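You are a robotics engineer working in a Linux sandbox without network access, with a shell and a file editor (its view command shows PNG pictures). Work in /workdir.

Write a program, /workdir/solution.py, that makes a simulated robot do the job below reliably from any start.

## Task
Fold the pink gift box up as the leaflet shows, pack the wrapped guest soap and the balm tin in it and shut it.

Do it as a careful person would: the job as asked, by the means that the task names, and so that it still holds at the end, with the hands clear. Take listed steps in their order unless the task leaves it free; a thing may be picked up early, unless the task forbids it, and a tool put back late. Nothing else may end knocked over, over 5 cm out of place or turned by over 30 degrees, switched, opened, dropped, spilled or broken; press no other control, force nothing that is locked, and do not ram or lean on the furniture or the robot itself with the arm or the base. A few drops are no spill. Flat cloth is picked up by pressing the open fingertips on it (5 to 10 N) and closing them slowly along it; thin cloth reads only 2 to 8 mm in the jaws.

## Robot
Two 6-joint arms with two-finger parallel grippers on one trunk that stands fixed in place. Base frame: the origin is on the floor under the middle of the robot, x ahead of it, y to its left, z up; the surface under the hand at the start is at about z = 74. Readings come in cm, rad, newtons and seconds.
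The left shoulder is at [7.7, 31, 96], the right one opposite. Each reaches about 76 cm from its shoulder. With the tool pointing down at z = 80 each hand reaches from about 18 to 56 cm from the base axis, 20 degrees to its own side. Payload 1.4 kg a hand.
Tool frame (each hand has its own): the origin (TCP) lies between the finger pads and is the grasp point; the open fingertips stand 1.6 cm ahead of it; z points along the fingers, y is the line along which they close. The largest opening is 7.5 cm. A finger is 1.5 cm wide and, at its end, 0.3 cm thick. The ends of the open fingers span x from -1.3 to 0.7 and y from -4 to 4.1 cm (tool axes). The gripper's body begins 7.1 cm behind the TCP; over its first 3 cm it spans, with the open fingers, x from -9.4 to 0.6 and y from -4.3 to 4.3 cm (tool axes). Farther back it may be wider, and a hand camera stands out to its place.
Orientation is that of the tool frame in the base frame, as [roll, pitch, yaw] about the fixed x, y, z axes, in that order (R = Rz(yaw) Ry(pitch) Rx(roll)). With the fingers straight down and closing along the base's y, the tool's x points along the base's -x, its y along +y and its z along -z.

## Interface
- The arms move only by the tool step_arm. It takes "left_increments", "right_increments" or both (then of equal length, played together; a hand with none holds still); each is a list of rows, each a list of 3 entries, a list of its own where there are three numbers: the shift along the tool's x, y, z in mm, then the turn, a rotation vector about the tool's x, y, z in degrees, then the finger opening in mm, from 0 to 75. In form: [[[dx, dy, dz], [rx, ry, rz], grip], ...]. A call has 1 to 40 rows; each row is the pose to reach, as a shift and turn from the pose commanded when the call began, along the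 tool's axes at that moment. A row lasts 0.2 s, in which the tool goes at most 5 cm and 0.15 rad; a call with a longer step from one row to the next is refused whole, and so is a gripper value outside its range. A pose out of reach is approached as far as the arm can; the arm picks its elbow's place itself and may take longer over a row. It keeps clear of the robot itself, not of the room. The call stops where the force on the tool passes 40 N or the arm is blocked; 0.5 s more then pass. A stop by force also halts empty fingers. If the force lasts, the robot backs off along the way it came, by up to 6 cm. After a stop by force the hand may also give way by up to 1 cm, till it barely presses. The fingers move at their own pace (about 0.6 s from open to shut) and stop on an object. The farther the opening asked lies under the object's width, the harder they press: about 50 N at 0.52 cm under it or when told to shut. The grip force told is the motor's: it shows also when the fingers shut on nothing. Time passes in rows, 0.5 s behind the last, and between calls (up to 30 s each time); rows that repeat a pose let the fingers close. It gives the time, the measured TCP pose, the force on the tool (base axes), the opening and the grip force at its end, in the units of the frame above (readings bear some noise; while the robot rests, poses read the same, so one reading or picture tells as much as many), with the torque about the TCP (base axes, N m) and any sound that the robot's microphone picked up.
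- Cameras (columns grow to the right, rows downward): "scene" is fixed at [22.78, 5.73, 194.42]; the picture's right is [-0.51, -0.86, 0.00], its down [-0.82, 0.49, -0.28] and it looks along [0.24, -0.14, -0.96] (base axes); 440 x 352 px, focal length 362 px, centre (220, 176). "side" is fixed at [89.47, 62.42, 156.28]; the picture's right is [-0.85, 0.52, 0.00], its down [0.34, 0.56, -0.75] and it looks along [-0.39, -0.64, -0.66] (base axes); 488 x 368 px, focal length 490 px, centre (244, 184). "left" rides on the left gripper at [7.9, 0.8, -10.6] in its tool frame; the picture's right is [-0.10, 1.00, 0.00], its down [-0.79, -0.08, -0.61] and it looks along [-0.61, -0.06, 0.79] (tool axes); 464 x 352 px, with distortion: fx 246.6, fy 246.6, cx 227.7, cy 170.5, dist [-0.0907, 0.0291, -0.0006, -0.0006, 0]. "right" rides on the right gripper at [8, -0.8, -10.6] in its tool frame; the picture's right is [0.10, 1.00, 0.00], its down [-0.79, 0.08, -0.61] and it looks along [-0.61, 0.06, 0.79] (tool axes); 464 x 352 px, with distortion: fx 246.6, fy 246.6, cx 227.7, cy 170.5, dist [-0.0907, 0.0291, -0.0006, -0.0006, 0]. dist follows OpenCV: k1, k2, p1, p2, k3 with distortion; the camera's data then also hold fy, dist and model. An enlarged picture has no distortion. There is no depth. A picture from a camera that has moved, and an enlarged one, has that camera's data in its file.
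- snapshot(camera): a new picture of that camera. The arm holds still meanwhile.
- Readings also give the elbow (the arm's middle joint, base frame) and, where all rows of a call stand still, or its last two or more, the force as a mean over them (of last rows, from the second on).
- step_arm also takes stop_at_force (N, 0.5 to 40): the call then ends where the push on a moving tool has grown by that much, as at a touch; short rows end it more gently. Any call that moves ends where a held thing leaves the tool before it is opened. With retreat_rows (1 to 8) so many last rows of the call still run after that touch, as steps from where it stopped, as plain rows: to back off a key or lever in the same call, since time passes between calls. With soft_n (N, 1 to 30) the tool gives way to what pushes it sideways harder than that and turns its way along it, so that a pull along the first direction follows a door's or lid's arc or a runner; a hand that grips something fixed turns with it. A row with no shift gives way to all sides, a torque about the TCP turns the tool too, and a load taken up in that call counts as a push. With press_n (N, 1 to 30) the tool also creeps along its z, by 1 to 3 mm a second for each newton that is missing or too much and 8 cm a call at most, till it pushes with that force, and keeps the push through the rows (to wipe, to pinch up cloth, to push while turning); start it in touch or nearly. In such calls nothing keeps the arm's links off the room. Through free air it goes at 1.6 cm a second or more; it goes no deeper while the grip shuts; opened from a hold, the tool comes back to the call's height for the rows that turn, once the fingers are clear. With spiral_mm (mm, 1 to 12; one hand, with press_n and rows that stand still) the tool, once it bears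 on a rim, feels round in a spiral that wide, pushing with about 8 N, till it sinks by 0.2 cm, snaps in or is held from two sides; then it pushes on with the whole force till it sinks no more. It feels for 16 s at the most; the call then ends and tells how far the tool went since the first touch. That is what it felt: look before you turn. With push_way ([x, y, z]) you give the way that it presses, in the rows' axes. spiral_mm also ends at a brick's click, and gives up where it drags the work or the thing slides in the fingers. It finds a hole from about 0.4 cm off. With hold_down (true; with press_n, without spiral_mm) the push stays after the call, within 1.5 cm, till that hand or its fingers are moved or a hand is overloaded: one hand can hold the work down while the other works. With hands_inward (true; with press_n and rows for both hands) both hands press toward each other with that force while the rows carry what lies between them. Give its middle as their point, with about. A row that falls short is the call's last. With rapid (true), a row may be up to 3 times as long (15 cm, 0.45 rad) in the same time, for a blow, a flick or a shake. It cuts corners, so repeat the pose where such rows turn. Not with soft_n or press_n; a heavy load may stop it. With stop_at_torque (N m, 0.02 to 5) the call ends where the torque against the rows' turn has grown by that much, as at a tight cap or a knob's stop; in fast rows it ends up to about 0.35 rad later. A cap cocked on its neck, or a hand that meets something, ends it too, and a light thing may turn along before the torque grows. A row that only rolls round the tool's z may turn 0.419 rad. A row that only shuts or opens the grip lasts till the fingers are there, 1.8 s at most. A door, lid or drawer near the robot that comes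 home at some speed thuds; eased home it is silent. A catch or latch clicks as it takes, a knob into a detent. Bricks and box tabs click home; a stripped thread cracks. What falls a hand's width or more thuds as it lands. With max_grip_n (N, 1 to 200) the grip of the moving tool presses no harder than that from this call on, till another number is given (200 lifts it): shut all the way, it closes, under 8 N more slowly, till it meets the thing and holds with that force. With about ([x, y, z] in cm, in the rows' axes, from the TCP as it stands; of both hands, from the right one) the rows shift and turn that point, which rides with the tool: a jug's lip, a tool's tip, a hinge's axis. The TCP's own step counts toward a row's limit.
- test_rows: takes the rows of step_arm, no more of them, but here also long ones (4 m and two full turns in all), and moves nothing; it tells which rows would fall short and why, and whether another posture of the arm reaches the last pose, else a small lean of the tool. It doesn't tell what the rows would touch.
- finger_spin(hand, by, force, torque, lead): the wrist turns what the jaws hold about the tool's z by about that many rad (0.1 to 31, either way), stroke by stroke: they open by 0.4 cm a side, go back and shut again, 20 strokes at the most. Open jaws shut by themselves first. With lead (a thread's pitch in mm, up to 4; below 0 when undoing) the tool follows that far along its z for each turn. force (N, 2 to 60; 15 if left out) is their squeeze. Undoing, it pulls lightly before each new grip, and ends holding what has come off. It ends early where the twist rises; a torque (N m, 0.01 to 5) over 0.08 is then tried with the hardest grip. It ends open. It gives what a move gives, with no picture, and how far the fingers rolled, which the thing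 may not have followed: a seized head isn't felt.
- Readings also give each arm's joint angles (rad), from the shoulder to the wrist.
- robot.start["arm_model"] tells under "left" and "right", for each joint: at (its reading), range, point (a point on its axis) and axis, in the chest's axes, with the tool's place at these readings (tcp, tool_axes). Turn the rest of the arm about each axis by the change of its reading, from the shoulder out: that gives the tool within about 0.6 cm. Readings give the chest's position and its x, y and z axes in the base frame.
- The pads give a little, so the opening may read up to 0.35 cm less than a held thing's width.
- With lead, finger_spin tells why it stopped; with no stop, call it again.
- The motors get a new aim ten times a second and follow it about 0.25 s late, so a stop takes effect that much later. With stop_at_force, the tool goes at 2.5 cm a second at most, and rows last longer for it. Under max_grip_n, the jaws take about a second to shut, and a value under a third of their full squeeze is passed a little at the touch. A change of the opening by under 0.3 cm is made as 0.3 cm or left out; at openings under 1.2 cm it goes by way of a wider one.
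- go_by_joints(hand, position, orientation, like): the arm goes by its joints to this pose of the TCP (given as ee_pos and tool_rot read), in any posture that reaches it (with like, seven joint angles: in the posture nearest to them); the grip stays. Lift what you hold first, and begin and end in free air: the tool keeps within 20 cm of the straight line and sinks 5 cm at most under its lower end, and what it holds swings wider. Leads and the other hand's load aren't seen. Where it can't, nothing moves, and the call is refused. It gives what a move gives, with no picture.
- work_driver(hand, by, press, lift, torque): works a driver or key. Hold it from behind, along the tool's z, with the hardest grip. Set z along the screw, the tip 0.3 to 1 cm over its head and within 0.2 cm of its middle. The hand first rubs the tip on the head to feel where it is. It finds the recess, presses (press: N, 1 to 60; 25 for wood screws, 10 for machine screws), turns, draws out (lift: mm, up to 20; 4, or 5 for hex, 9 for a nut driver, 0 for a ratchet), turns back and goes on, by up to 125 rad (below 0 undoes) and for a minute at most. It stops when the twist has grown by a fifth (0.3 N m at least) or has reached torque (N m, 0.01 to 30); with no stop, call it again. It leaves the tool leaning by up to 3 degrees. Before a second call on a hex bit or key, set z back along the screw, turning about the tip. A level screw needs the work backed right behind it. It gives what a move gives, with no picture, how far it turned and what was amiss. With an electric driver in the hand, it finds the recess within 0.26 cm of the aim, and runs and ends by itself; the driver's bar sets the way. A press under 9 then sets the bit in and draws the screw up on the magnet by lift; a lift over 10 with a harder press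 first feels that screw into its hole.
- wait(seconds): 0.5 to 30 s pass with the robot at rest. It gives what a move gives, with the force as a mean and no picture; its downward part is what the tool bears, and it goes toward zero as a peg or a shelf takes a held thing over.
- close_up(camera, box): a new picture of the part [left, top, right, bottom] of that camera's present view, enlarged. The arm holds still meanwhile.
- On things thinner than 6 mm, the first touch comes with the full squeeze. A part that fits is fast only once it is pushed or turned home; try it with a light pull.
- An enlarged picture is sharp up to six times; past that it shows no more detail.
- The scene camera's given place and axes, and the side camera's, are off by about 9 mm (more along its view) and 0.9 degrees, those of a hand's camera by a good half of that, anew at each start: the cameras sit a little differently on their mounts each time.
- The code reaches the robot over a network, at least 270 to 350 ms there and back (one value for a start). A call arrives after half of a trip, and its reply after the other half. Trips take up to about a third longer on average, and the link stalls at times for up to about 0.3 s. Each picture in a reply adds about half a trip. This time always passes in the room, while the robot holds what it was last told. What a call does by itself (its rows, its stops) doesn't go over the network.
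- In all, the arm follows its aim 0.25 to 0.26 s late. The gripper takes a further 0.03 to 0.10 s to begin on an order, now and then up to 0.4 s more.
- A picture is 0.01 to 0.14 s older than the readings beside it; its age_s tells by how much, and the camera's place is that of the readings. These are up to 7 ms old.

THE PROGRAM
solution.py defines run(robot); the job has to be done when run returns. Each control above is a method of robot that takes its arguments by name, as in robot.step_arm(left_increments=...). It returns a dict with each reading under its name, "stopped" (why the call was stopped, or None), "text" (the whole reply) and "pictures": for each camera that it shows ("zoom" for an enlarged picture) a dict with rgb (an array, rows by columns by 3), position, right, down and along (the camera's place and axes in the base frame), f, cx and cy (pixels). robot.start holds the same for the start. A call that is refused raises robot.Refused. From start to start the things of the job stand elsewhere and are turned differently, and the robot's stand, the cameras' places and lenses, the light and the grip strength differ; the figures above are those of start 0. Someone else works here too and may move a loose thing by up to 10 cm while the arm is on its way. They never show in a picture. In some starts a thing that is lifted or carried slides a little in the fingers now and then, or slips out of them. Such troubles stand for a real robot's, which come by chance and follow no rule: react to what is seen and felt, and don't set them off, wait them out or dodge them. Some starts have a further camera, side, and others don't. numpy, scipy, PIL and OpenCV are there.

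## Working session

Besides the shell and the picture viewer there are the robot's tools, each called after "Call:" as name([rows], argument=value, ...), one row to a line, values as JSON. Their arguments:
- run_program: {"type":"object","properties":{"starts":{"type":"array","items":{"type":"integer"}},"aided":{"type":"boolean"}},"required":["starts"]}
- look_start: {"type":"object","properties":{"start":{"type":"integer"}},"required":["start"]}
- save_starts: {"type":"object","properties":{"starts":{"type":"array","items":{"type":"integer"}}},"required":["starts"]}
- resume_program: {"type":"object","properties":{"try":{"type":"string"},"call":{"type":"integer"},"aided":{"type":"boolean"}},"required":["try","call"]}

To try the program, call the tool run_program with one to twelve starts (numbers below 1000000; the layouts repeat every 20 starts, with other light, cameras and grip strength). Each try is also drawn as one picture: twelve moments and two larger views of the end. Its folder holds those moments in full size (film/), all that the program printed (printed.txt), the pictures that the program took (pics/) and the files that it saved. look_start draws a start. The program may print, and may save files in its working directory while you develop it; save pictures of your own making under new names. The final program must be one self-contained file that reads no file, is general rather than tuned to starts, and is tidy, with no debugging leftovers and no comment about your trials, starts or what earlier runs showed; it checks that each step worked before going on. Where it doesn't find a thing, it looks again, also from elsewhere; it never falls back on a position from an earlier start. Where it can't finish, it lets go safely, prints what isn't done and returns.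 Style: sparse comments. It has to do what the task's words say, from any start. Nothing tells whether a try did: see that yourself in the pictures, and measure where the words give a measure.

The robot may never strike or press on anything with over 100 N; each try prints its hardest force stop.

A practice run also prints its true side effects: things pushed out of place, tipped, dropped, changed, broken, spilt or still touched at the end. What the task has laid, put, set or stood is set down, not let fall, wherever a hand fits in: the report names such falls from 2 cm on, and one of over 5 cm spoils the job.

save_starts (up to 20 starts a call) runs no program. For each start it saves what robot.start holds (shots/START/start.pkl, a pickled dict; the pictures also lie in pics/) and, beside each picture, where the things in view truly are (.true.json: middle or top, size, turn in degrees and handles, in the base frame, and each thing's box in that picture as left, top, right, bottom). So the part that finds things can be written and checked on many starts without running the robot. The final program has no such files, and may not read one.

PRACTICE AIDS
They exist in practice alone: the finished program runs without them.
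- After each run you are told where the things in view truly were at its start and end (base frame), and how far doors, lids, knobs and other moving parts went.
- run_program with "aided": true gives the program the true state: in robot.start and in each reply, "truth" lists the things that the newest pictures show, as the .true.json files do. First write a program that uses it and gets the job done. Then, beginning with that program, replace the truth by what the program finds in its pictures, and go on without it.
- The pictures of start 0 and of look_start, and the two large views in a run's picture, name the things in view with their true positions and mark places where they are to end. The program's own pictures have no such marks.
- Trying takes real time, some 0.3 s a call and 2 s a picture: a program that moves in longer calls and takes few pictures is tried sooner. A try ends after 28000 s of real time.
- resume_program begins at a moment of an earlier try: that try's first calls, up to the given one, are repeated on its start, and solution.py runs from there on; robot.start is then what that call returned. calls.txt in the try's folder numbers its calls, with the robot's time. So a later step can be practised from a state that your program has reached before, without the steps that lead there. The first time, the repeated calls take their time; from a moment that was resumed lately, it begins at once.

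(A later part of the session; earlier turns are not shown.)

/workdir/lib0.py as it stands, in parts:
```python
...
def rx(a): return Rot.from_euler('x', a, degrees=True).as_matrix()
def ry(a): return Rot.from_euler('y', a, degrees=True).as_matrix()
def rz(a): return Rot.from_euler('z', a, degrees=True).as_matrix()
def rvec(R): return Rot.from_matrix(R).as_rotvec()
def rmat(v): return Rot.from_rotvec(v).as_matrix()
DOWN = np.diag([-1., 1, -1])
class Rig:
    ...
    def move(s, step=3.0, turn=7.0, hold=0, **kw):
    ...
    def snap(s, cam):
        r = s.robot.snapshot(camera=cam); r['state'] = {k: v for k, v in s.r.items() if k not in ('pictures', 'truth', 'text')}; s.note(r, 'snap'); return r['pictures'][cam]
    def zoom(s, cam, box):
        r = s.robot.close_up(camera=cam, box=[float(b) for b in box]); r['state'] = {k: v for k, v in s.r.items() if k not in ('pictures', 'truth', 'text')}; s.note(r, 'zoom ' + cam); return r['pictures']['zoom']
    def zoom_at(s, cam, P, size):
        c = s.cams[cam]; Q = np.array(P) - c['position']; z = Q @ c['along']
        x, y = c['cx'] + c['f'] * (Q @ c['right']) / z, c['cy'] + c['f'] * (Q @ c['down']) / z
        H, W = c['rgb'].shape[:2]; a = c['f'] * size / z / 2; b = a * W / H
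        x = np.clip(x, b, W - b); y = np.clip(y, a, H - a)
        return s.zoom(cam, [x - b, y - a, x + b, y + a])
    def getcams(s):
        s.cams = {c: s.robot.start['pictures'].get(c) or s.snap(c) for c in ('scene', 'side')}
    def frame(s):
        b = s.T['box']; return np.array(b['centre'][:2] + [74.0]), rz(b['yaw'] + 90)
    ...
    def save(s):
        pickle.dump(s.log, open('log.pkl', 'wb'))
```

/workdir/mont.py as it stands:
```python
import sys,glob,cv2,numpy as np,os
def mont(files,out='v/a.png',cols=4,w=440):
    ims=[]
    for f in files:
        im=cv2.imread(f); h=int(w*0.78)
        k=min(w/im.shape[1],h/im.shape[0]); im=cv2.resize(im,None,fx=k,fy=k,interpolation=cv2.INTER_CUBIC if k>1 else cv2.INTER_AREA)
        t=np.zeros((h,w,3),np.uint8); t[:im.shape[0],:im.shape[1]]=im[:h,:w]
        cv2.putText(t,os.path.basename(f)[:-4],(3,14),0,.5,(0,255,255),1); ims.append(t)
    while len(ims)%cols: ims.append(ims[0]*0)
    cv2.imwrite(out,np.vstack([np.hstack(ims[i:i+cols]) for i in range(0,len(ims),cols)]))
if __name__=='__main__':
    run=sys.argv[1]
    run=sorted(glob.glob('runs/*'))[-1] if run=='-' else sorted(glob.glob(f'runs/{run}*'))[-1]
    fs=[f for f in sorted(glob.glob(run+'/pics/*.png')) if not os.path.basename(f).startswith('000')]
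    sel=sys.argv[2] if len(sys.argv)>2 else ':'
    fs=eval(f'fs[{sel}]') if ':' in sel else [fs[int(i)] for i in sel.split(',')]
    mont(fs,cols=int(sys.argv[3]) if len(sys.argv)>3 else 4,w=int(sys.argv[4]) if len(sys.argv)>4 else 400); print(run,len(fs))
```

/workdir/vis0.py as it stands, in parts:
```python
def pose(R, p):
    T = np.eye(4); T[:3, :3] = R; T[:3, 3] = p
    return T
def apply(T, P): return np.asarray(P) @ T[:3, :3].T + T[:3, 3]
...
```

View /workdir/v/a.png

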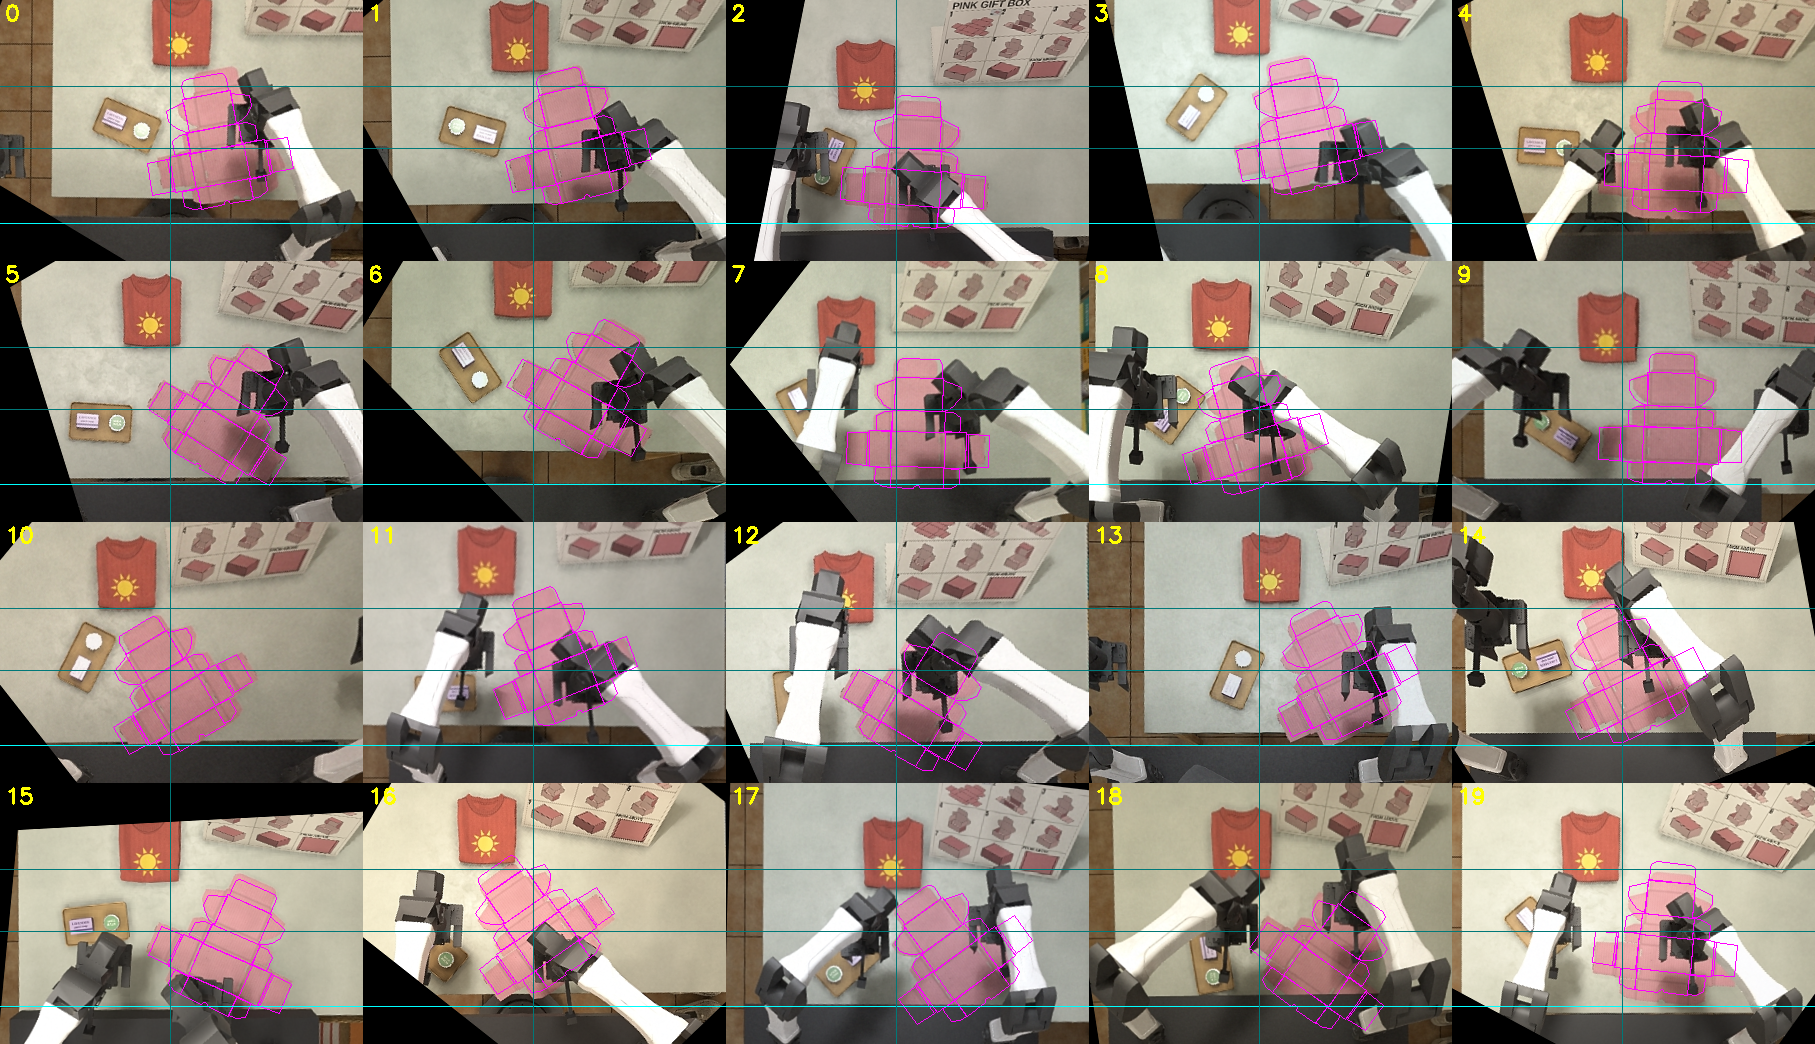

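```bash
cd /workdir
cat > kin0.py <<'E'
class Chain:
    """One arm's kinematics, from its model in robot.start."""
    def __init__(s, start, hand):
        m = start['arm_model'][hand]; live = [i for i, a in enumerate(m['axis']) if any(a)]
        chest = pose(np.array(start['chest axes']).T, start['chest position'])
        s.live = live
        s.at = np.array(m['at'])[live]; s.range = np.array(m['range'])[live]
        s.point = apply(chest, np.array(m['point'])[live])
        s.axis = np.array(m['axis'])[live] @ chest[:3, :3].T
        s.axis /= np.linalg.norm(s.axis, axis=1)[:, None]
        s.home = chest @ pose(Rot.from_matrix(np.array(m['tool_axes']).T).as_matrix(), m['tcp'])
    def forward(s, q):
        T = np.eye(4); points, axes, links = [], [], []
        for p, a, R in zip(s.point, s.axis, rmat(s.axis * (q - s.at)[:, None])):
            points.append(T[:3, :3] @ p + T[:3, 3]); axes.append(T[:3, :3] @ a)
            T = T @ pose(R, p - R @ p); links.append(T)
        return T @ s.home, np.array(points), np.array(axes), links
    def jacobian(s, q):
        T, points, axes, _ = s.forward(q)
        return T, np.r_[np.cross(axes, T[:3, 3] - points).T, axes.T]
    def solve(s, goal, q):
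        scale = np.array([1, 1, 1, 20, 20, 20.])
        for _ in range(40):
            T, J = s.jacobian(q)
            e = np.r_[goal[:3, 3] - T[:3, 3], rvec(goal[:3, :3] @ T[:3, :3].T)] * scale
            if np.linalg.norm(e) < 0.01: break
            J = J * scale[:, None]
            dq = np.linalg.solve(J.T @ J + 0.3 * np.eye(6), J.T @ e)
            q = np.clip(q + dq / max(1, abs(dq).max() / 0.4), *s.range.T)
        return q, np.linalg.norm(e)
E
cat > ex/e5.py <<'E'
def run(robot):
    g=Rig(robot); g.getcams()
    c,B=g.frame(); rng=np.random.default_rng(1)
    park={'left':([30,38,96],DOWN,75),'right':([30,-48,96],DOWN,75)}
    g.move(left=[park['left']],right=[park['right']])
    g.zoom_at('scene',c+[6,0,0],50)
    for h,k in (('right',1),('left',-1)):
        first=True
        for (dx,dy,z,yaw,tilt,lean) in [(0,-5,12,0,0,0),(2,-18,10,60,0,0),(0,-20,8,90,20,0),(-3,-12,6,90,35,0),(8,-12,8,90,35,0),(14,-15,6,90,10,0),(5,-8,12,110,0,0),(0,-15,10,20,30,0),(0,-8,8,0,45,0),(0,0,10,0,20,20),(3,0,10,45,10,15),(0,-12,10,90,20,-20),(0,-12,10,90,20,20),(0,-5,12,0,0,0)]:
            R=rx(k*tilt)@ry(-lean)@rz(k*yaw)@DOWN
            P=c+[dx,k*dy,z]; P[0]=max(P[0],29)
            if h=='left' and c[1]<-12: R=rx(-12)@R
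            p0,R0=g.cmd[h]; p=P-R[:,2]*1.6
            t=robot.test_rows(**{h+'_increments':[[(R0.T@(p-p0)*10).tolist(),np.degrees(rvec(R0.T@R)).tolist(),75]]})['text']
            if 'short' in t: print('skip',h,yaw,tilt); continue
            g.move(**{h:[(p,R,75)]},hold=2,step=4.5); g.snap(h)
            if first:
                first=False
                g.zoom(h,[110,110,200,190]); g.zoom(h,[255,110,345,190])
                g.move(**{h:[(p,R,0)]},hold=4); g.zoom(h,[185,110,275,190])
        for tilt,yaw in ((0,0),(30,90)):
            R=rx(k*(tilt+(12 if h=='left' and c[1]<-12 else 0)))@rz(k*yaw)@DOWN; P=c+B@[3,-k*5,0]; P[0]=max(P[0],29)
            g.move(**{h:[(P+[0,0,6]-R[:,2]*1.6,R,0),(P+[0,0,2]-R[:,2]*1.6,R,0)]},hold=2); g.snap(h)
            for z in (-.7,-1.6):
                g.move(**{h:[(P+[0,0,z]-R[:,2]*1.6,R,0)]},hold=2,step=.5); g.snap(h)
            g.move(**{h:[(P+[0,0,8]-R[:,2]*1.6,R,0)]})
        g.move(**{h:[park[h]]},step=4.5)
    g.save()
E
cat lib0.py ex/e5.py > solution.py
```

```text
(no output)
```

Call:
run_program(starts=[1,4,11,14,19,22], aided=true)

```text
start 1: the program ran to its end; ended at 150 s after 124 calls; force stops 0; side effects: none; picture: runs/008_start1/film.png
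truly, at the start (base frame, cm): pink gift box middle [36.3, -14.6, 74.1], turned -77.0 degrees; wrapped guest soap middle [44.2, 16.7, 75.4], turned 73.0 degrees; pink gift box inside top [36.7, -14.5, 74.3], turned -77.0 degrees; balm tin middle [47.0, 25.7, 75.3], turned 73.0 degrees; pink gift box front wall middle [27.5, -16.6, 74.1], turned to 0.0 degrees (shut 90.0, open 0.0); pink gift box left front ear middle [25.0, -5.9, 74.1], turned to -0.0 degrees (shut 90.0, open 0.0); pink gift box left outer wall middle [33.4, -2.6, 74.1], turned to -0.0 degrees (shut 90.0, open 0.0); pink gift box left wall top middle [32.6, 1.0, 74.1], turned to 0.0 degrees (shut 90.0, open 0.0); pink gift box back wall middle [45.1, -12.5, 74.1], turned to -0.0 degrees (shut 90.0, open 0.0); pink gift box right front ear middle [30.1, -27.3, 74.1], turned to -0.0 degrees (shut 90.0, open 0.0); pink gift box left back ear middle [42.4, -1.8, 74.1], turned to 0.0 degrees (shut 90.0, open 0.0); pink gift box right outer wall middle [39.1, -26.5, 74.1], turned to -0.0 degrees (shut 90.0, open 0.0); pink gift box left inner wall middle [31.7, 4.6, 74.1], turned to 0.0 degrees (shut 90.0, open 0.0); pink gift box right back ear middle [47.5, -23.2, 74.1], turned to 0.0 degrees (shut 90.0, open 0.0); pink gift box right wall top middle [40.0, -30.1, 74.1], turned to 0.0 degrees (shut 90.0, open 0.0); pink gift box lid middle [53.7, -10.4, 74.1], turned to -0.0 degrees (shut 90.0, open 0.0)
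truly, at the end (base frame, cm): pink gift box middle [36.7, -15.2, 74.2], turned -77.0 degrees; wrapped guest soap middle [44.2, 16.7, 75.4], turned 73.0 degrees; pink gift box inside top [37.0, -15.1, 74.3], turned -77.0 degrees; balm tin middle [47.0, 25.7, 75.3], turned 73.0 degrees; pink gift box right inner wall middle [41.2, -34.4, 74.2], turned to -0.0 degrees (shut 90.0, open 0.0); pink gift box right front ear middle [30.5, -28.0, 74.2], turned to 0.0 degrees (shut 90.0, open 0.0); pink gift box right wall top middle [40.3, -30.8, 74.2], turned to 0.0 degrees (shut 90.0, open 0.0); bamboo tray middle [45.4, 20.7, 74.6], turned 73.0 degrees; pink gift box right outer wall middle [39.5, -27.1, 74.2], turned to 0.0 degrees (shut 90.0, open 0.0); pink gift box right back ear middle [47.9, -23.9, 74.2], turned to 0.0 degrees (shut 90.0, open 0.0); pink gift box front wall middle [27.9, -17.3, 74.2], turned to 0.0 degrees (shut 90.0, open 0.0); pink gift box left inner wall middle [32.1, 3.9, 74.2], turned to -0.0 degrees (shut 90.0, open 0.0); pink gift box left wall top middle [33.0, 0.3, 74.2], turned to -0.0 degrees (shut 90.0, open 0.0); pink gift box right lid wing middle [56.5, -21.0, 74.2], turned to 0.0 degrees (shut 90.0, open 0.0); pink gift box back wall middle [45.5, -13.1, 74.2], turned to -0.0 degrees (shut 90.0, open 0.0)
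truly, parts that move: pink gift box front wall turns from 90 (shut) to 0 (open) degrees: 0 at the start, 0 to 0 on the way, 0 at the end; pink gift box left front ear turns from 90 (shut) to 0 (open) degrees: -0 at the start, -0 to -0 on the way, 0 at the end; pink gift box left outer wall turns from 90 (shut) to 0 (open) degrees: -0 at the start, -0 to -0 on the way, 0 at the end; pink gift box left wall top turns from 90 (shut) to 0 (open) degrees: 0 at the start, 0 to 0 on the way, -0 at the end; pink gift box back wall turns from 90 (shut) to 0 (open) degrees: -0 at the start, -0 to -0 on the way, -0 at the end; pink gift box right front ear turns from 90 (shut) to 0 (open) degrees: -0 at the start, -0 to -0 on the way, 0 at the end; pink gift box left back ear turns from 90 (shut) to 0 (open) degrees: 0 at the start, 0 to 0 on the way, 0 at the end; pink gift box right outer wall turns from 90 (shut) to 0 (open) degrees: -0 at the start, -0 to -0 on the way, 0 at the end

start 4: the program ran to its end; ended at 158 s after 124 calls; force stops 0; side effects: none; picture: runs/008_start4/film.png
truly, at the start (base frame, cm): pink gift box middle [32.2, -17.3, 74.1], turned -93.0 degrees; wrapped guest soap middle [43.8, 26.1, 75.4], turned -95.0 degrees; pink gift box inside top [32.6, -17.4, 74.3], turned -93.0 degrees; balm tin middle [43.0, 16.8, 75.3], turned -95.0 degrees; pink gift box back wall middle [41.2, -17.8, 74.1], turned to -0.0 degrees (shut 90.0, open 0.0); pink gift box left inner wall middle [33.1, 2.3, 74.1], turned to 0.0 degrees (shut 90.0, open 0.0); pink gift box left wall top middle [32.9, -1.4, 74.1], turned to 0.0 degrees (shut 90.0, open 0.0); pink gift box left back ear middle [41.6, -6.8, 74.1], turned to 0.0 degrees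 (shut 90.0, open 0.0); pink gift box left outer wall middle [32.7, -5.1, 74.1], turned to -0.0 degrees (shut 90.0, open 0.0); pink gift box front wall middle [23.1, -16.9, 74.1], turned to -0.0 degrees (shut 90.0, open 0.0); pink gift box right back ear middle [40.5, -28.8, 74.1], turned to 0.0 degrees (shut 90.0, open 0.0); pink gift box right outer wall middle [31.6, -29.6, 74.1], turned to -0.0 degrees (shut 90.0, open 0.0); pink gift box lid middle [50.1, -18.2, 74.1], turned to -0.0 degrees (shut 90.0, open 0.0); pink gift box left front ear middle [23.8, -5.9, 74.1], turned to -0.0 degrees (shut 90.0, open 0.0); pink gift box left lid wing middle [50.6, -8.0, 74.1], turned to 0.0 degrees (shut 90.0, open 0.0); bamboo tray middle [43.4, 22.0, 74.6], turned -95.0 degrees
truly, at the end (base frame, cm): pink gift box middle [32.6, -18.1, 74.1], turned -93.0 degrees; wrapped guest soap middle [43.8, 26.1, 75.4], turned -95.0 degrees; pink gift box inside top [33.0, -18.1, 74.3], turned -93.0 degrees; balm tin middle [43.0, 16.8, 75.3], turned -95.0 degrees; pink gift box right inner wall middle [31.6, -37.7, 74.2], turned to -0.0 degrees (shut 90.0, open 0.0); pink gift box right wall top middle [31.8, -34.0, 74.2], turned to 0.0 degrees (shut 90.0, open 0.0); pink gift box right outer wall middle [31.9, -30.3, 74.2], turned to 0.0 degrees (shut 90.0, open 0.0); bamboo tray middle [43.4, 22.0, 74.6], turned -95.0 degrees; pink gift box right front ear middle [23.1, -28.6, 74.2], turned to 0.0 degrees (shut 90.0, open 0.0); pink gift box right back ear middle [40.9, -29.5, 74.2], turned to 0.0 degrees (shut 90.0, open 0.0); pink gift box right lid wing middle [50.0, -29.2, 74.2], turned to 0.0 degrees (shut 90.0, open 0.0); pink gift box front wall middle [23.6, -17.6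, 74.2], turned to -0.0 degrees (shut 90.0, open 0.0); pink gift box back wall middle [41.6, -18.5, 74.1], turned to 0.0 degrees (shut 90.0, open 0.0); pink gift box lid middle [50.5, -19.0, 74.2], turned to 0.0 degrees (shut 90.0, open 0.0); pink gift box left inner wall middle [33.6, 1.6, 74.2], turned to -0.0 degrees (shut 90.0, open 0.0)
truly, parts that move: pink gift box back wall turns from 90 (shut) to 0 (open) degrees: -0 at the start, -0 to -0 on the way, 0 at the end; pink gift box left inner wall turns from 90 (shut) to 0 (open) degrees: 0 at the start, 0 to 0 on the way, -0 at the end; pink gift box left wall top turns from 90 (shut) to 0 (open) degrees: 0 at the start, 0 to 0 on the way, 0 at the end; pink gift box left back ear turns from 90 (shut) to 0 (open) degrees: 0 at the start, 0 to 0 on the way, 0 at the end; pink gift box left outer wall turns from 90 (shut) to 0 (open) degrees: -0 at the start, -0 to -0 on the way, 0 at the end; pink gift box front wall turns from 90 (shut) to 0 (open) degrees: -0 at the start, -0 to -0 on the way, -0 at the end; pink gift box right back ear turns from 90 (shut) to 0 (open) degrees: 0 at the start, 0 to 0 on the way, 0 at the end; pink gift box right outer wall turns from 90 (shut) to 0 (open) degrees: -0 at the start, -0 to -0 on the way, 0 at the end

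start 11: the program ran to its end; ended at 165 s after 124 calls; force stops 0; side effects: none; picture: runs/008_start11/film.png
truly, at the start (base frame, cm): pink gift box middle [37.7, -10.4, 74.1], turned -68.0 degrees; wrapped guest soap middle [32.4, 24.3, 75.4], turned 92.0 degrees; pink gift box inside top [38.0, -10.2, 74.3], turned -68.0 degrees; balm tin middle [32.1, 33.7, 75.3], turned 92.0 degrees; bamboo tray middle [32.3, 28.5, 74.6], turned 92.0 degrees; pink gift box left inner wall middle [30.4, 7.9, 74.1], turned to 0.0 degrees (shut 90.0, open 0.0); pink gift box left wall top middle [31.8, 4.5, 74.1], turned to 0.0 degrees (shut 90.0, open 0.0); pink gift box left front ear middle [25.3, -3.4, 74.1], turned to -0.0 degrees (shut 90.0, open 0.0); pink gift box left back ear middle [41.9, 3.1, 74.1], turned to 0.0 degrees (shut 90.0, open 0.0); pink gift box front wall middle [29.3, -13.7, 74.1], turned to 0.0 degrees (shut 90.0, open 0.0); pink gift box left outer wall middle [33.1, 1.0, 74.1], turned to -0.0 degrees (shut 90.0, open 0.0); pink gift box left lid wing middle [50.6, 5.7, 74.1], turned to 0.0 degrees (shut 90.0, open 0.0); pink gift box right front ear middle [33.4, -23.9, 74.1], turned to -0.0 degrees (shut 90.0, open 0.0); pink gift box back wall middle [46.1, -7.0, 74.1], turned to -0.0 degrees (shut 90.0, open 0.0); pink gift box right outer wall middle [42.2, -21.8, 74.1], turned to -0.0 degrees (shut 90.0, open 0.0); pink gift box right wall top middle [43.6, -25.2, 74.1], turned to 0.0 degrees (shut 90.0, open 0.0)
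truly, at the end (base frame, cm): pink gift box middle [37.7, -10.5, 74.1], turned -68.0 degrees; wrapped guest soap middle [32.4, 24.3, 75.4], turned 92.0 degrees; pink gift box inside top [38.1, -10.3, 74.3], turned -68.0 degrees; balm tin middle [32.1, 33.7, 75.3], turned 92.0 degrees; bamboo tray middle [32.3, 28.5, 74.6], turned 92.0 degrees; pink gift box right front ear middle [33.5, -24.0, 74.2], turned to 0.0 degrees (shut 90.0, open 0.0); pink gift box right inner wall middle [45.0, -28.7, 74.2], turned to 0.0 degrees (shut 90.0, open 0.0); pink gift box right wall top middle [43.6, -25.3, 74.1], turned to 0.0 degrees (shut 90.0, open 0.0); pink gift box right outer wall middle [42.3, -21.8, 74.1], turned to -0.0 degrees (shut 90.0, open 0.0); pink gift box left inner wall middle [30.5, 7.8, 74.2], turned to -0.0 degrees (shut 90.0, open 0.0); pink gift box left wall top middle [31.8, 4.4, 74.2], turned to -0.0 degrees (shut 90.0, open 0.0); pink gift box front wall middle [29.3, -13.8, 74.2], turned to 0.0 degrees (shut 90.0, open 0.0); pink gift box right back ear middle [50.1, -17.4, 74.2], turned to 0.0 degrees (shut 90.0, open 0.0); pink gift box left back ear middle [41.9, 3.1, 74.2], turned to 0.0 degrees (shut 90.0, open 0.0); pink gift box left outer wall middle [33.2, 0.9, 74.2], turned to 0.0 degrees (shut 90.0, open 0.0); pink gift box left lid wing middle [50.6, 5.7, 74.2], turned to 0.0 degrees (shut 90.0, open 0.0)
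truly, parts that move: pink gift box left inner wall turns from 90 (shut) to 0 (open) degrees: 0 at the start, 0 to 0 on the way, -0 at the end; pink gift box left wall top turns from 90 (shut) to 0 (open) degrees: 0 at the start, 0 to 0 on the way, -0 at the end; pink gift box left front ear turns from 90 (shut) to 0 (open) degrees: -0 at the start, -0 to -0 on the way, 0 at the end; pink gift box left back ear turns from 90 (shut) to 0 (open) degrees: 0 at the start, 0 to 0 on the way, 0 at the end; pink gift box front wall turns from 90 (shut) to 0 (open) degrees: 0 at the start, 0 to 0 on the way, 0 at the end; pink gift box left outer wall turns from 90 (shut) to 0 (open) degrees: -0 at the start, -0 to -0 on the way, 0 at the end; pink gift box left lid wing turns from 90 (shut) to 0 (open) degrees: 0 at the start, 0 to 0 on the way, 0 at the end; pink gift box right front ear turns from 90 (shut) to 0 (open) degrees: -0 at the start, -0 to -0 on the way, 0 at the end

start 14: the program ran to its end; ended at 168 s after 124 calls; force stops 0; side effects: none; picture: runs/008_start14/film.png
truly, at the start (base frame, cm): pink gift box middle [32.6, -4.4, 74.2], turned -64.0 degrees; wrapped guest soap middle [40.0, 24.5, 75.4], turned 108.0 degrees; pink gift box inside top [33.0, -4.3, 74.3], turned -64.0 degrees; balm tin middle [37.1, 33.4, 75.3], turned 108.0 degrees; pink gift box front wall middle [24.5, -8.4, 74.2], turned to 0.0 degrees (shut 90.0, open 0.0); pink gift box right outer wall middle [38.1, -15.4, 74.2], turned to -0.0 degrees (shut 90.0, open 0.0); pink gift box right front ear middle [29.5, -18.3, 74.2], turned to -0.0 degrees (shut 90.0, open 0.0); pink gift box back wall middle [40.7, -0.4, 74.2], turned to 0.1 degrees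 (shut 90.0, open 0.0); pink gift box right wall top middle [39.7, -18.8, 74.2], turned to 0.0 degrees (shut 90.0, open 0.0); pink gift box right back ear middle [45.5, -10.3, 74.2], turned to -0.0 degrees (shut 90.0, open 0.0); pink gift box left outer wall middle [27.2, 6.5, 74.2], turned to 0.0 degrees (shut 90.0, open 0.0); pink gift box left front ear middle [19.7, 1.5, 74.1], turned to 0.0 degrees (shut 90.0, open 0.0); pink gift box right inner wall middle [41.4, -22.1, 74.2], turned to 0.0 degrees (shut 90.0, open 0.0); pink gift box left back ear middle [35.7, 9.4, 74.2], turned to -0.0 degrees (shut 90.0, open 0.0); pink gift box left wall top middle [25.5, 9.9, 74.2], turned to 0.0 degrees (shut 90.0, open 0.0); bamboo tray middle [38.7, 28.5, 74.6], turned 108.0 degrees
truly, at the end (base frame, cm): pink gift box middle [32.6, -4.4, 74.1], turned -64.0 degrees; wrapped guest soap middle [40.0, 24.5, 75.4], turned 108.0 degrees; pink gift box inside top [33.0, -4.3, 74.3], turned -64.0 degrees; balm tin middle [37.1, 33.4, 75.3], turned 108.0 degrees; bamboo tray middle [38.7, 28.5, 74.6], turned 108.0 degrees; pink gift box left inner wall middle [23.9, 13.2, 74.2], turned to -0.0 degrees (shut 90.0, open 0.0); pink gift box left wall top middle [25.5, 9.9, 74.2], turned to -0.0 degrees (shut 90.0, open 0.0); pink gift box right inner wall middle [41.4, -22.0, 74.2], turned to -0.0 degrees (shut 90.0, open 0.0); pink gift box left lid wing middle [44.1, 12.7, 74.2], turned to -0.0 degrees (shut 90.0, open 0.0); pink gift box left back ear middle [35.7, 9.4, 74.2], turned to 0.0 degrees (shut 90.0, open 0.0); pink gift box right front ear middle [29.6, -18.3, 74.2], turned to 0.0 degrees (shut 90.0, open 0.0); pink gift box right wall top middle [39.7, -18.8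, 74.2], turned to -0.0 degrees (shut 90.0, open 0.0); pink gift box left outer wall middle [27.2, 6.5, 74.2], turned to 0.0 degrees (shut 90.0, open 0.0); pink gift box right outer wall middle [38.1, -15.4, 74.2], turned to 0.0 degrees (shut 90.0, open 0.0); pink gift box left front ear middle [19.8, 1.5, 74.2], turned to 0.0 degrees (shut 90.0, open 0.0); pink gift box lid middle [48.7, 3.5, 74.2], turned to 0.3 degrees (shut 90.0, open 0.0)
truly, parts that move: pink gift box front wall turns from 90 (shut) to 0 (open) degrees: 0 at the start, 0 to 0 on the way, -0 at the end; pink gift box right outer wall turns from 90 (shut) to 0 (open) degrees: -0 at the start, -0 to -0 on the way, 0 at the end; pink gift box right front ear turns from 90 (shut) to 0 (open) degrees: -0 at the start, -0 to -0 on the way, 0 at the end; pink gift box back wall turns from 90 (shut) to 0 (open) degrees: 0.1 at the start, 0.1 to 0.2 on the way, 0.2 at the end; pink gift box right wall top turns from 90 (shut) to 0 (open) degrees: 0 at the start, 0 to 0 on the way, -0 at the end; pink gift box right back ear turns from 90 (shut) to 0 (open) degrees: -0 at the start, -0 to -0 on the way, 0 at the end; pink gift box left outer wall turns from 90 (shut) to 0 (open) degrees: 0 at the start, 0 to 0 on the way, 0 at the end; pink gift box left front ear turns from 90 (shut) to 0 (open) degrees: 0 at the start, 0 to 0 on the way, 0 at the end

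start 19: the program ran to its end; ended at 152 s after 124 calls; force stops 0; side effects: none; picture: runs/008_start19/film.png
truly, at the start (base frame, cm): pink gift box middle [32.8, -13.7, 74.1], turned -96.0 degrees; wrapped guest soap middle [46.9, 30.3, 75.4], turned -140.0 degrees; pink gift box inside top [33.2, -13.7, 74.3], turned -96.0 degrees; balm tin middle [39.7, 24.2, 75.3], turned -140.0 degrees; pink gift box front wall middle [23.8, -12.8, 74.1], turned to 0.0 degrees (shut 90.0, open 0.0); pink gift box left outer wall middle [34.0, -1.5, 74.1], turned to -0.0 degrees (shut 90.0, open 0.0); pink gift box back wall middle [41.8, -14.6, 74.1], turned to -0.0 degrees (shut 90.0, open 0.0); pink gift box left front ear middle [25.0, -1.9, 74.1], turned to -0.0 degrees (shut 90.0, open 0.0); bamboo tray middle [43.7, 27.6, 74.6], turned -140.0 degrees; pink gift box right outer wall middle [31.6, -25.9, 74.1], turned to -0.0 degrees (shut 90.0, open 0.0); pink gift box right front ear middle [22.8, -23.8, 74.1], turned to -0.0 degrees (shut 90.0, open 0.0); pink gift box left inner wall middle [34.7, 5.9, 74.1], turned to 0.0 degrees (shut 90.0, open 0.0); pink gift box left back ear middle [42.7, -3.6, 74.1], turned to 0.0 degrees (shut 90.0, open 0.0); pink gift box left wall top middle [34.4, 2.2, 74.1], turned to 0.0 degrees (shut 90.0, open 0.0); pink gift box right back ear middle [40.6, -25.5, 74.1], turned to 0.0 degrees (shut 90.0, open 0.0); pink gift box right wall top middle [31.2, -29.6, 74.1], turned to 0.0 degrees (shut 90.0, open 0.0)
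truly, at the end (base frame, cm): pink gift box middle [33.3, -14.5, 74.2], turned -96.0 degrees; wrapped guest soap middle [46.9, 30.3, 75.4], turned -140.0 degrees; pink gift box inside top [33.7, -14.6, 74.3], turned -96.0 degrees; balm tin middle [39.7, 24.2, 75.3], turned -140.0 degrees; pink gift box right inner wall middle [31.2, -34.1, 74.2], turned to 0.0 degrees (shut 90.0, open 0.0); bamboo tray middle [43.7, 27.6, 74.6], turned -140.0 degrees; pink gift box right wall top middle [31.6, -30.4, 74.2], turned to 0.0 degrees (shut 90.0, open 0.0); pink gift box right outer wall middle [32.0, -26.7, 74.2], turned to 0.0 degrees (shut 90.0, open 0.0); pink gift box right back ear middle [41.0, -26.4, 74.2], turned to 0.0 degrees (shut 90.0, open 0.0); pink gift box right front ear middle [23.3, -24.5, 74.2], turned to 0.0 degrees (shut 90.0, open 0.0); pink gift box right lid wing middle [50.1, -26.6, 74.2], turned to 0.0 degrees (shut 90.0, open 0.0); pink gift box left inner wall middle [35.4, 5.0, 74.2], turned to -0.0 degrees (shut 90.0, open 0.0); pink gift box back wall middle [42.3, -15.5, 74.2], turned to -0.0 degrees (shut 90.0, open 0.0); pink gift box front wall middle [24.3, -13.6, 74.2], turned to 0.0 degrees (shut 90.0, open 0.0); pink gift box left wall top middle [35.0, 1.4, 74.2], turned to 0.0 degrees (shut 90.0, open 0.0); pink gift box lid middle [51.2, -16.4, 74.1], turned to 0.0 degrees (shut 90.0, open 0.0)
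truly, parts that move: pink gift box front wall turns from 90 (shut) to 0 (open) degrees: 0 at the start, 0 to 0 on the way, 0 at the end; pink gift box left outer wall turns from 90 (shut) to 0 (open) degrees: -0 at the start, -0 to -0 on the way, 0 at the end; pink gift box back wall turns from 90 (shut) to 0 (open) degrees: -0 at the start, -0 to -0 on the way, -0 at the end; pink gift box left front ear turns from 90 (shut) to 0 (open) degrees: -0 at the start, -0 to -0 on the way, 0 at the end; pink gift box right outer wall turns from 90 (shut) to 0 (open) degrees: -0 at the start, -0 to -0 on the way, 0 at the end; pink gift box right front ear turns from 90 (shut) to 0 (open) degrees: -0 at the start, -0 to -0 on the way, 0 at the end; pink gift box left inner wall turns from 90 (shut) to 0 (open) degrees: 0 at the start, 0 to 0 on the way, -0 at the end; pink gift box left back ear turns from 90 (shut) to 0 (open) degrees: 0 at the start, 0 to 0 on the way, 0 at the end

start 22: the program ran to its end; ended at 163 s after 124 calls; force stops 0; side effects: none; picture: runs/008_start22/film.png
truly, at the start (base frame, cm): pink gift box middle [27.4, -5.3, 74.1], turned -94.0 degrees; wrapped guest soap middle [41.5, 21.0, 75.4], turned 155.0 degrees; pink gift box inside top [27.8, -5.4, 74.3], turned -94.0 degrees; balm tin middle [33.0, 24.9, 75.3], turned 155.0 degrees; pink gift box back wall middle [36.4, -5.9, 74.1], turned to -0.0 degrees (shut 90.0, open 0.0); pink gift box right back ear middle [35.6, -16.9, 74.1], turned to 0.0 degrees (shut 90.0, open 0.0); pink gift box right outer wall middle [26.6, -17.6, 74.1], turned to -0.0 degrees (shut 90.0, open 0.0); pink gift box lid middle [45.3, -6.4, 74.1], turned to -0.0 degrees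 (shut 90.0, open 0.0); pink gift box right wall top middle [26.4, -21.3, 74.1], turned to 0.0 degrees (shut 90.0, open 0.0); pink gift box front wall middle [18.4, -4.8, 74.1], turned to 0.0 degrees (shut 90.0, open 0.0); pink gift box left back ear middle [37.0, 5.1, 74.1], turned to 0.0 degrees (shut 90.0, open 0.0); pink gift box right lid wing middle [44.6, -16.6, 74.1], turned to 0.0 degrees (shut 90.0, open 0.0); pink gift box right front ear middle [17.8, -15.8, 74.1], turned to -0.0 degrees (shut 90.0, open 0.0); pink gift box left outer wall middle [28.1, 6.9, 74.1], turned to -0.0 degrees (shut 90.0, open 0.0); pink gift box right inner wall middle [26.2, -24.9, 74.1], turned to 0.0 degrees (shut 90.0, open 0.0); pink gift box left lid wing middle [45.9, 3.8, 74.1], turned to 0.0 degrees (shut 90.0, open 0.0)
truly, at the end (base frame, cm): pink gift box middle [27.4, -5.3, 74.2], turned -94.0 degrees; wrapped guest soap middle [41.5, 21.0, 75.4], turned 155.0 degrees; pink gift box inside top [27.8, -5.4, 74.3], turned -94.0 degrees; balm tin middle [33.0, 24.9, 75.3], turned 155.0 degrees; bamboo tray middle [37.7, 22.7, 74.6], turned 155.0 degrees; pink gift box right inner wall middle [26.2, -25.0, 74.2], turned to -0.0 degrees (shut 90.0, open 0.0); pink gift box left inner wall middle [28.6, 14.3, 74.2], turned to -0.0 degrees (shut 90.0, open 0.0); pink gift box right wall top middle [26.4, -21.3, 74.2], turned to -0.0 degrees (shut 90.0, open 0.0); pink gift box left wall top middle [28.4, 10.6, 74.2], turned to -0.0 degrees (shut 90.0, open 0.0); pink gift box right outer wall middle [26.6, -17.6, 74.2], turned to 0.0 degrees (shut 90.0, open 0.0); pink gift box left outer wall middle [28.2, 6.9, 74.2], turned to 0.0 degrees (shut 90.0, open 0.0);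 pink gift box right back ear middle [35.6, -16.9, 74.2], turned to 0.0 degrees (shut 90.0, open 0.0); pink gift box left front ear middle [19.2, 6.2, 74.2], turned to 0.0 degrees (shut 90.0, open 0.0); pink gift box left back ear middle [37.0, 5.1, 74.2], turned to 0.0 degrees (shut 90.0, open 0.0); pink gift box right front ear middle [17.8, -15.8, 74.2], turned to 0.0 degrees (shut 90.0, open 0.0); pink gift box right lid wing middle [44.7, -16.7, 74.2], turned to 0.0 degrees (shut 90.0, open 0.0)
truly, parts that move: pink gift box back wall turns from 90 (shut) to 0 (open) degrees: -0 at the start, -0 to -0 on the way, -0 at the end; pink gift box right back ear turns from 90 (shut) to 0 (open) degrees: 0 at the start, 0 to 0 on the way, 0 at the end; pink gift box right outer wall turns from 90 (shut) to 0 (open) degrees: -0 at the start, -0 to -0 on the way, 0 at the end; pink gift box lid turns from 90 (shut) to 0 (open) degrees: -0 at the start, -0 to -0 on the way, 0 at the end; pink gift box right wall top turns from 90 (shut) to 0 (open) degrees: 0 at the start, 0 to 0 on the way, -0 at the end; pink gift box front wall turns from 90 (shut) to 0 (open) degrees: 0 at the start, 0 to 0 on the way, -0 at the end; pink gift box left back ear turns from 90 (shut) to 0 (open) degrees: 0 at the start, 0 to 0 on the way, 0 at the end; pink gift box right lid wing turns from 90 (shut) to 0 (open) degrees: 0 at the start, 0 to 0 on the way, 0 at the end
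```

```bash
cd /workdir; ls runs | tail -6; python3 mont.py - 2,3,4 3 440
```

```text
008_start1
008_start11
008_start14
008_start19
008_start22
008_start4
runs/008_start4 3
```

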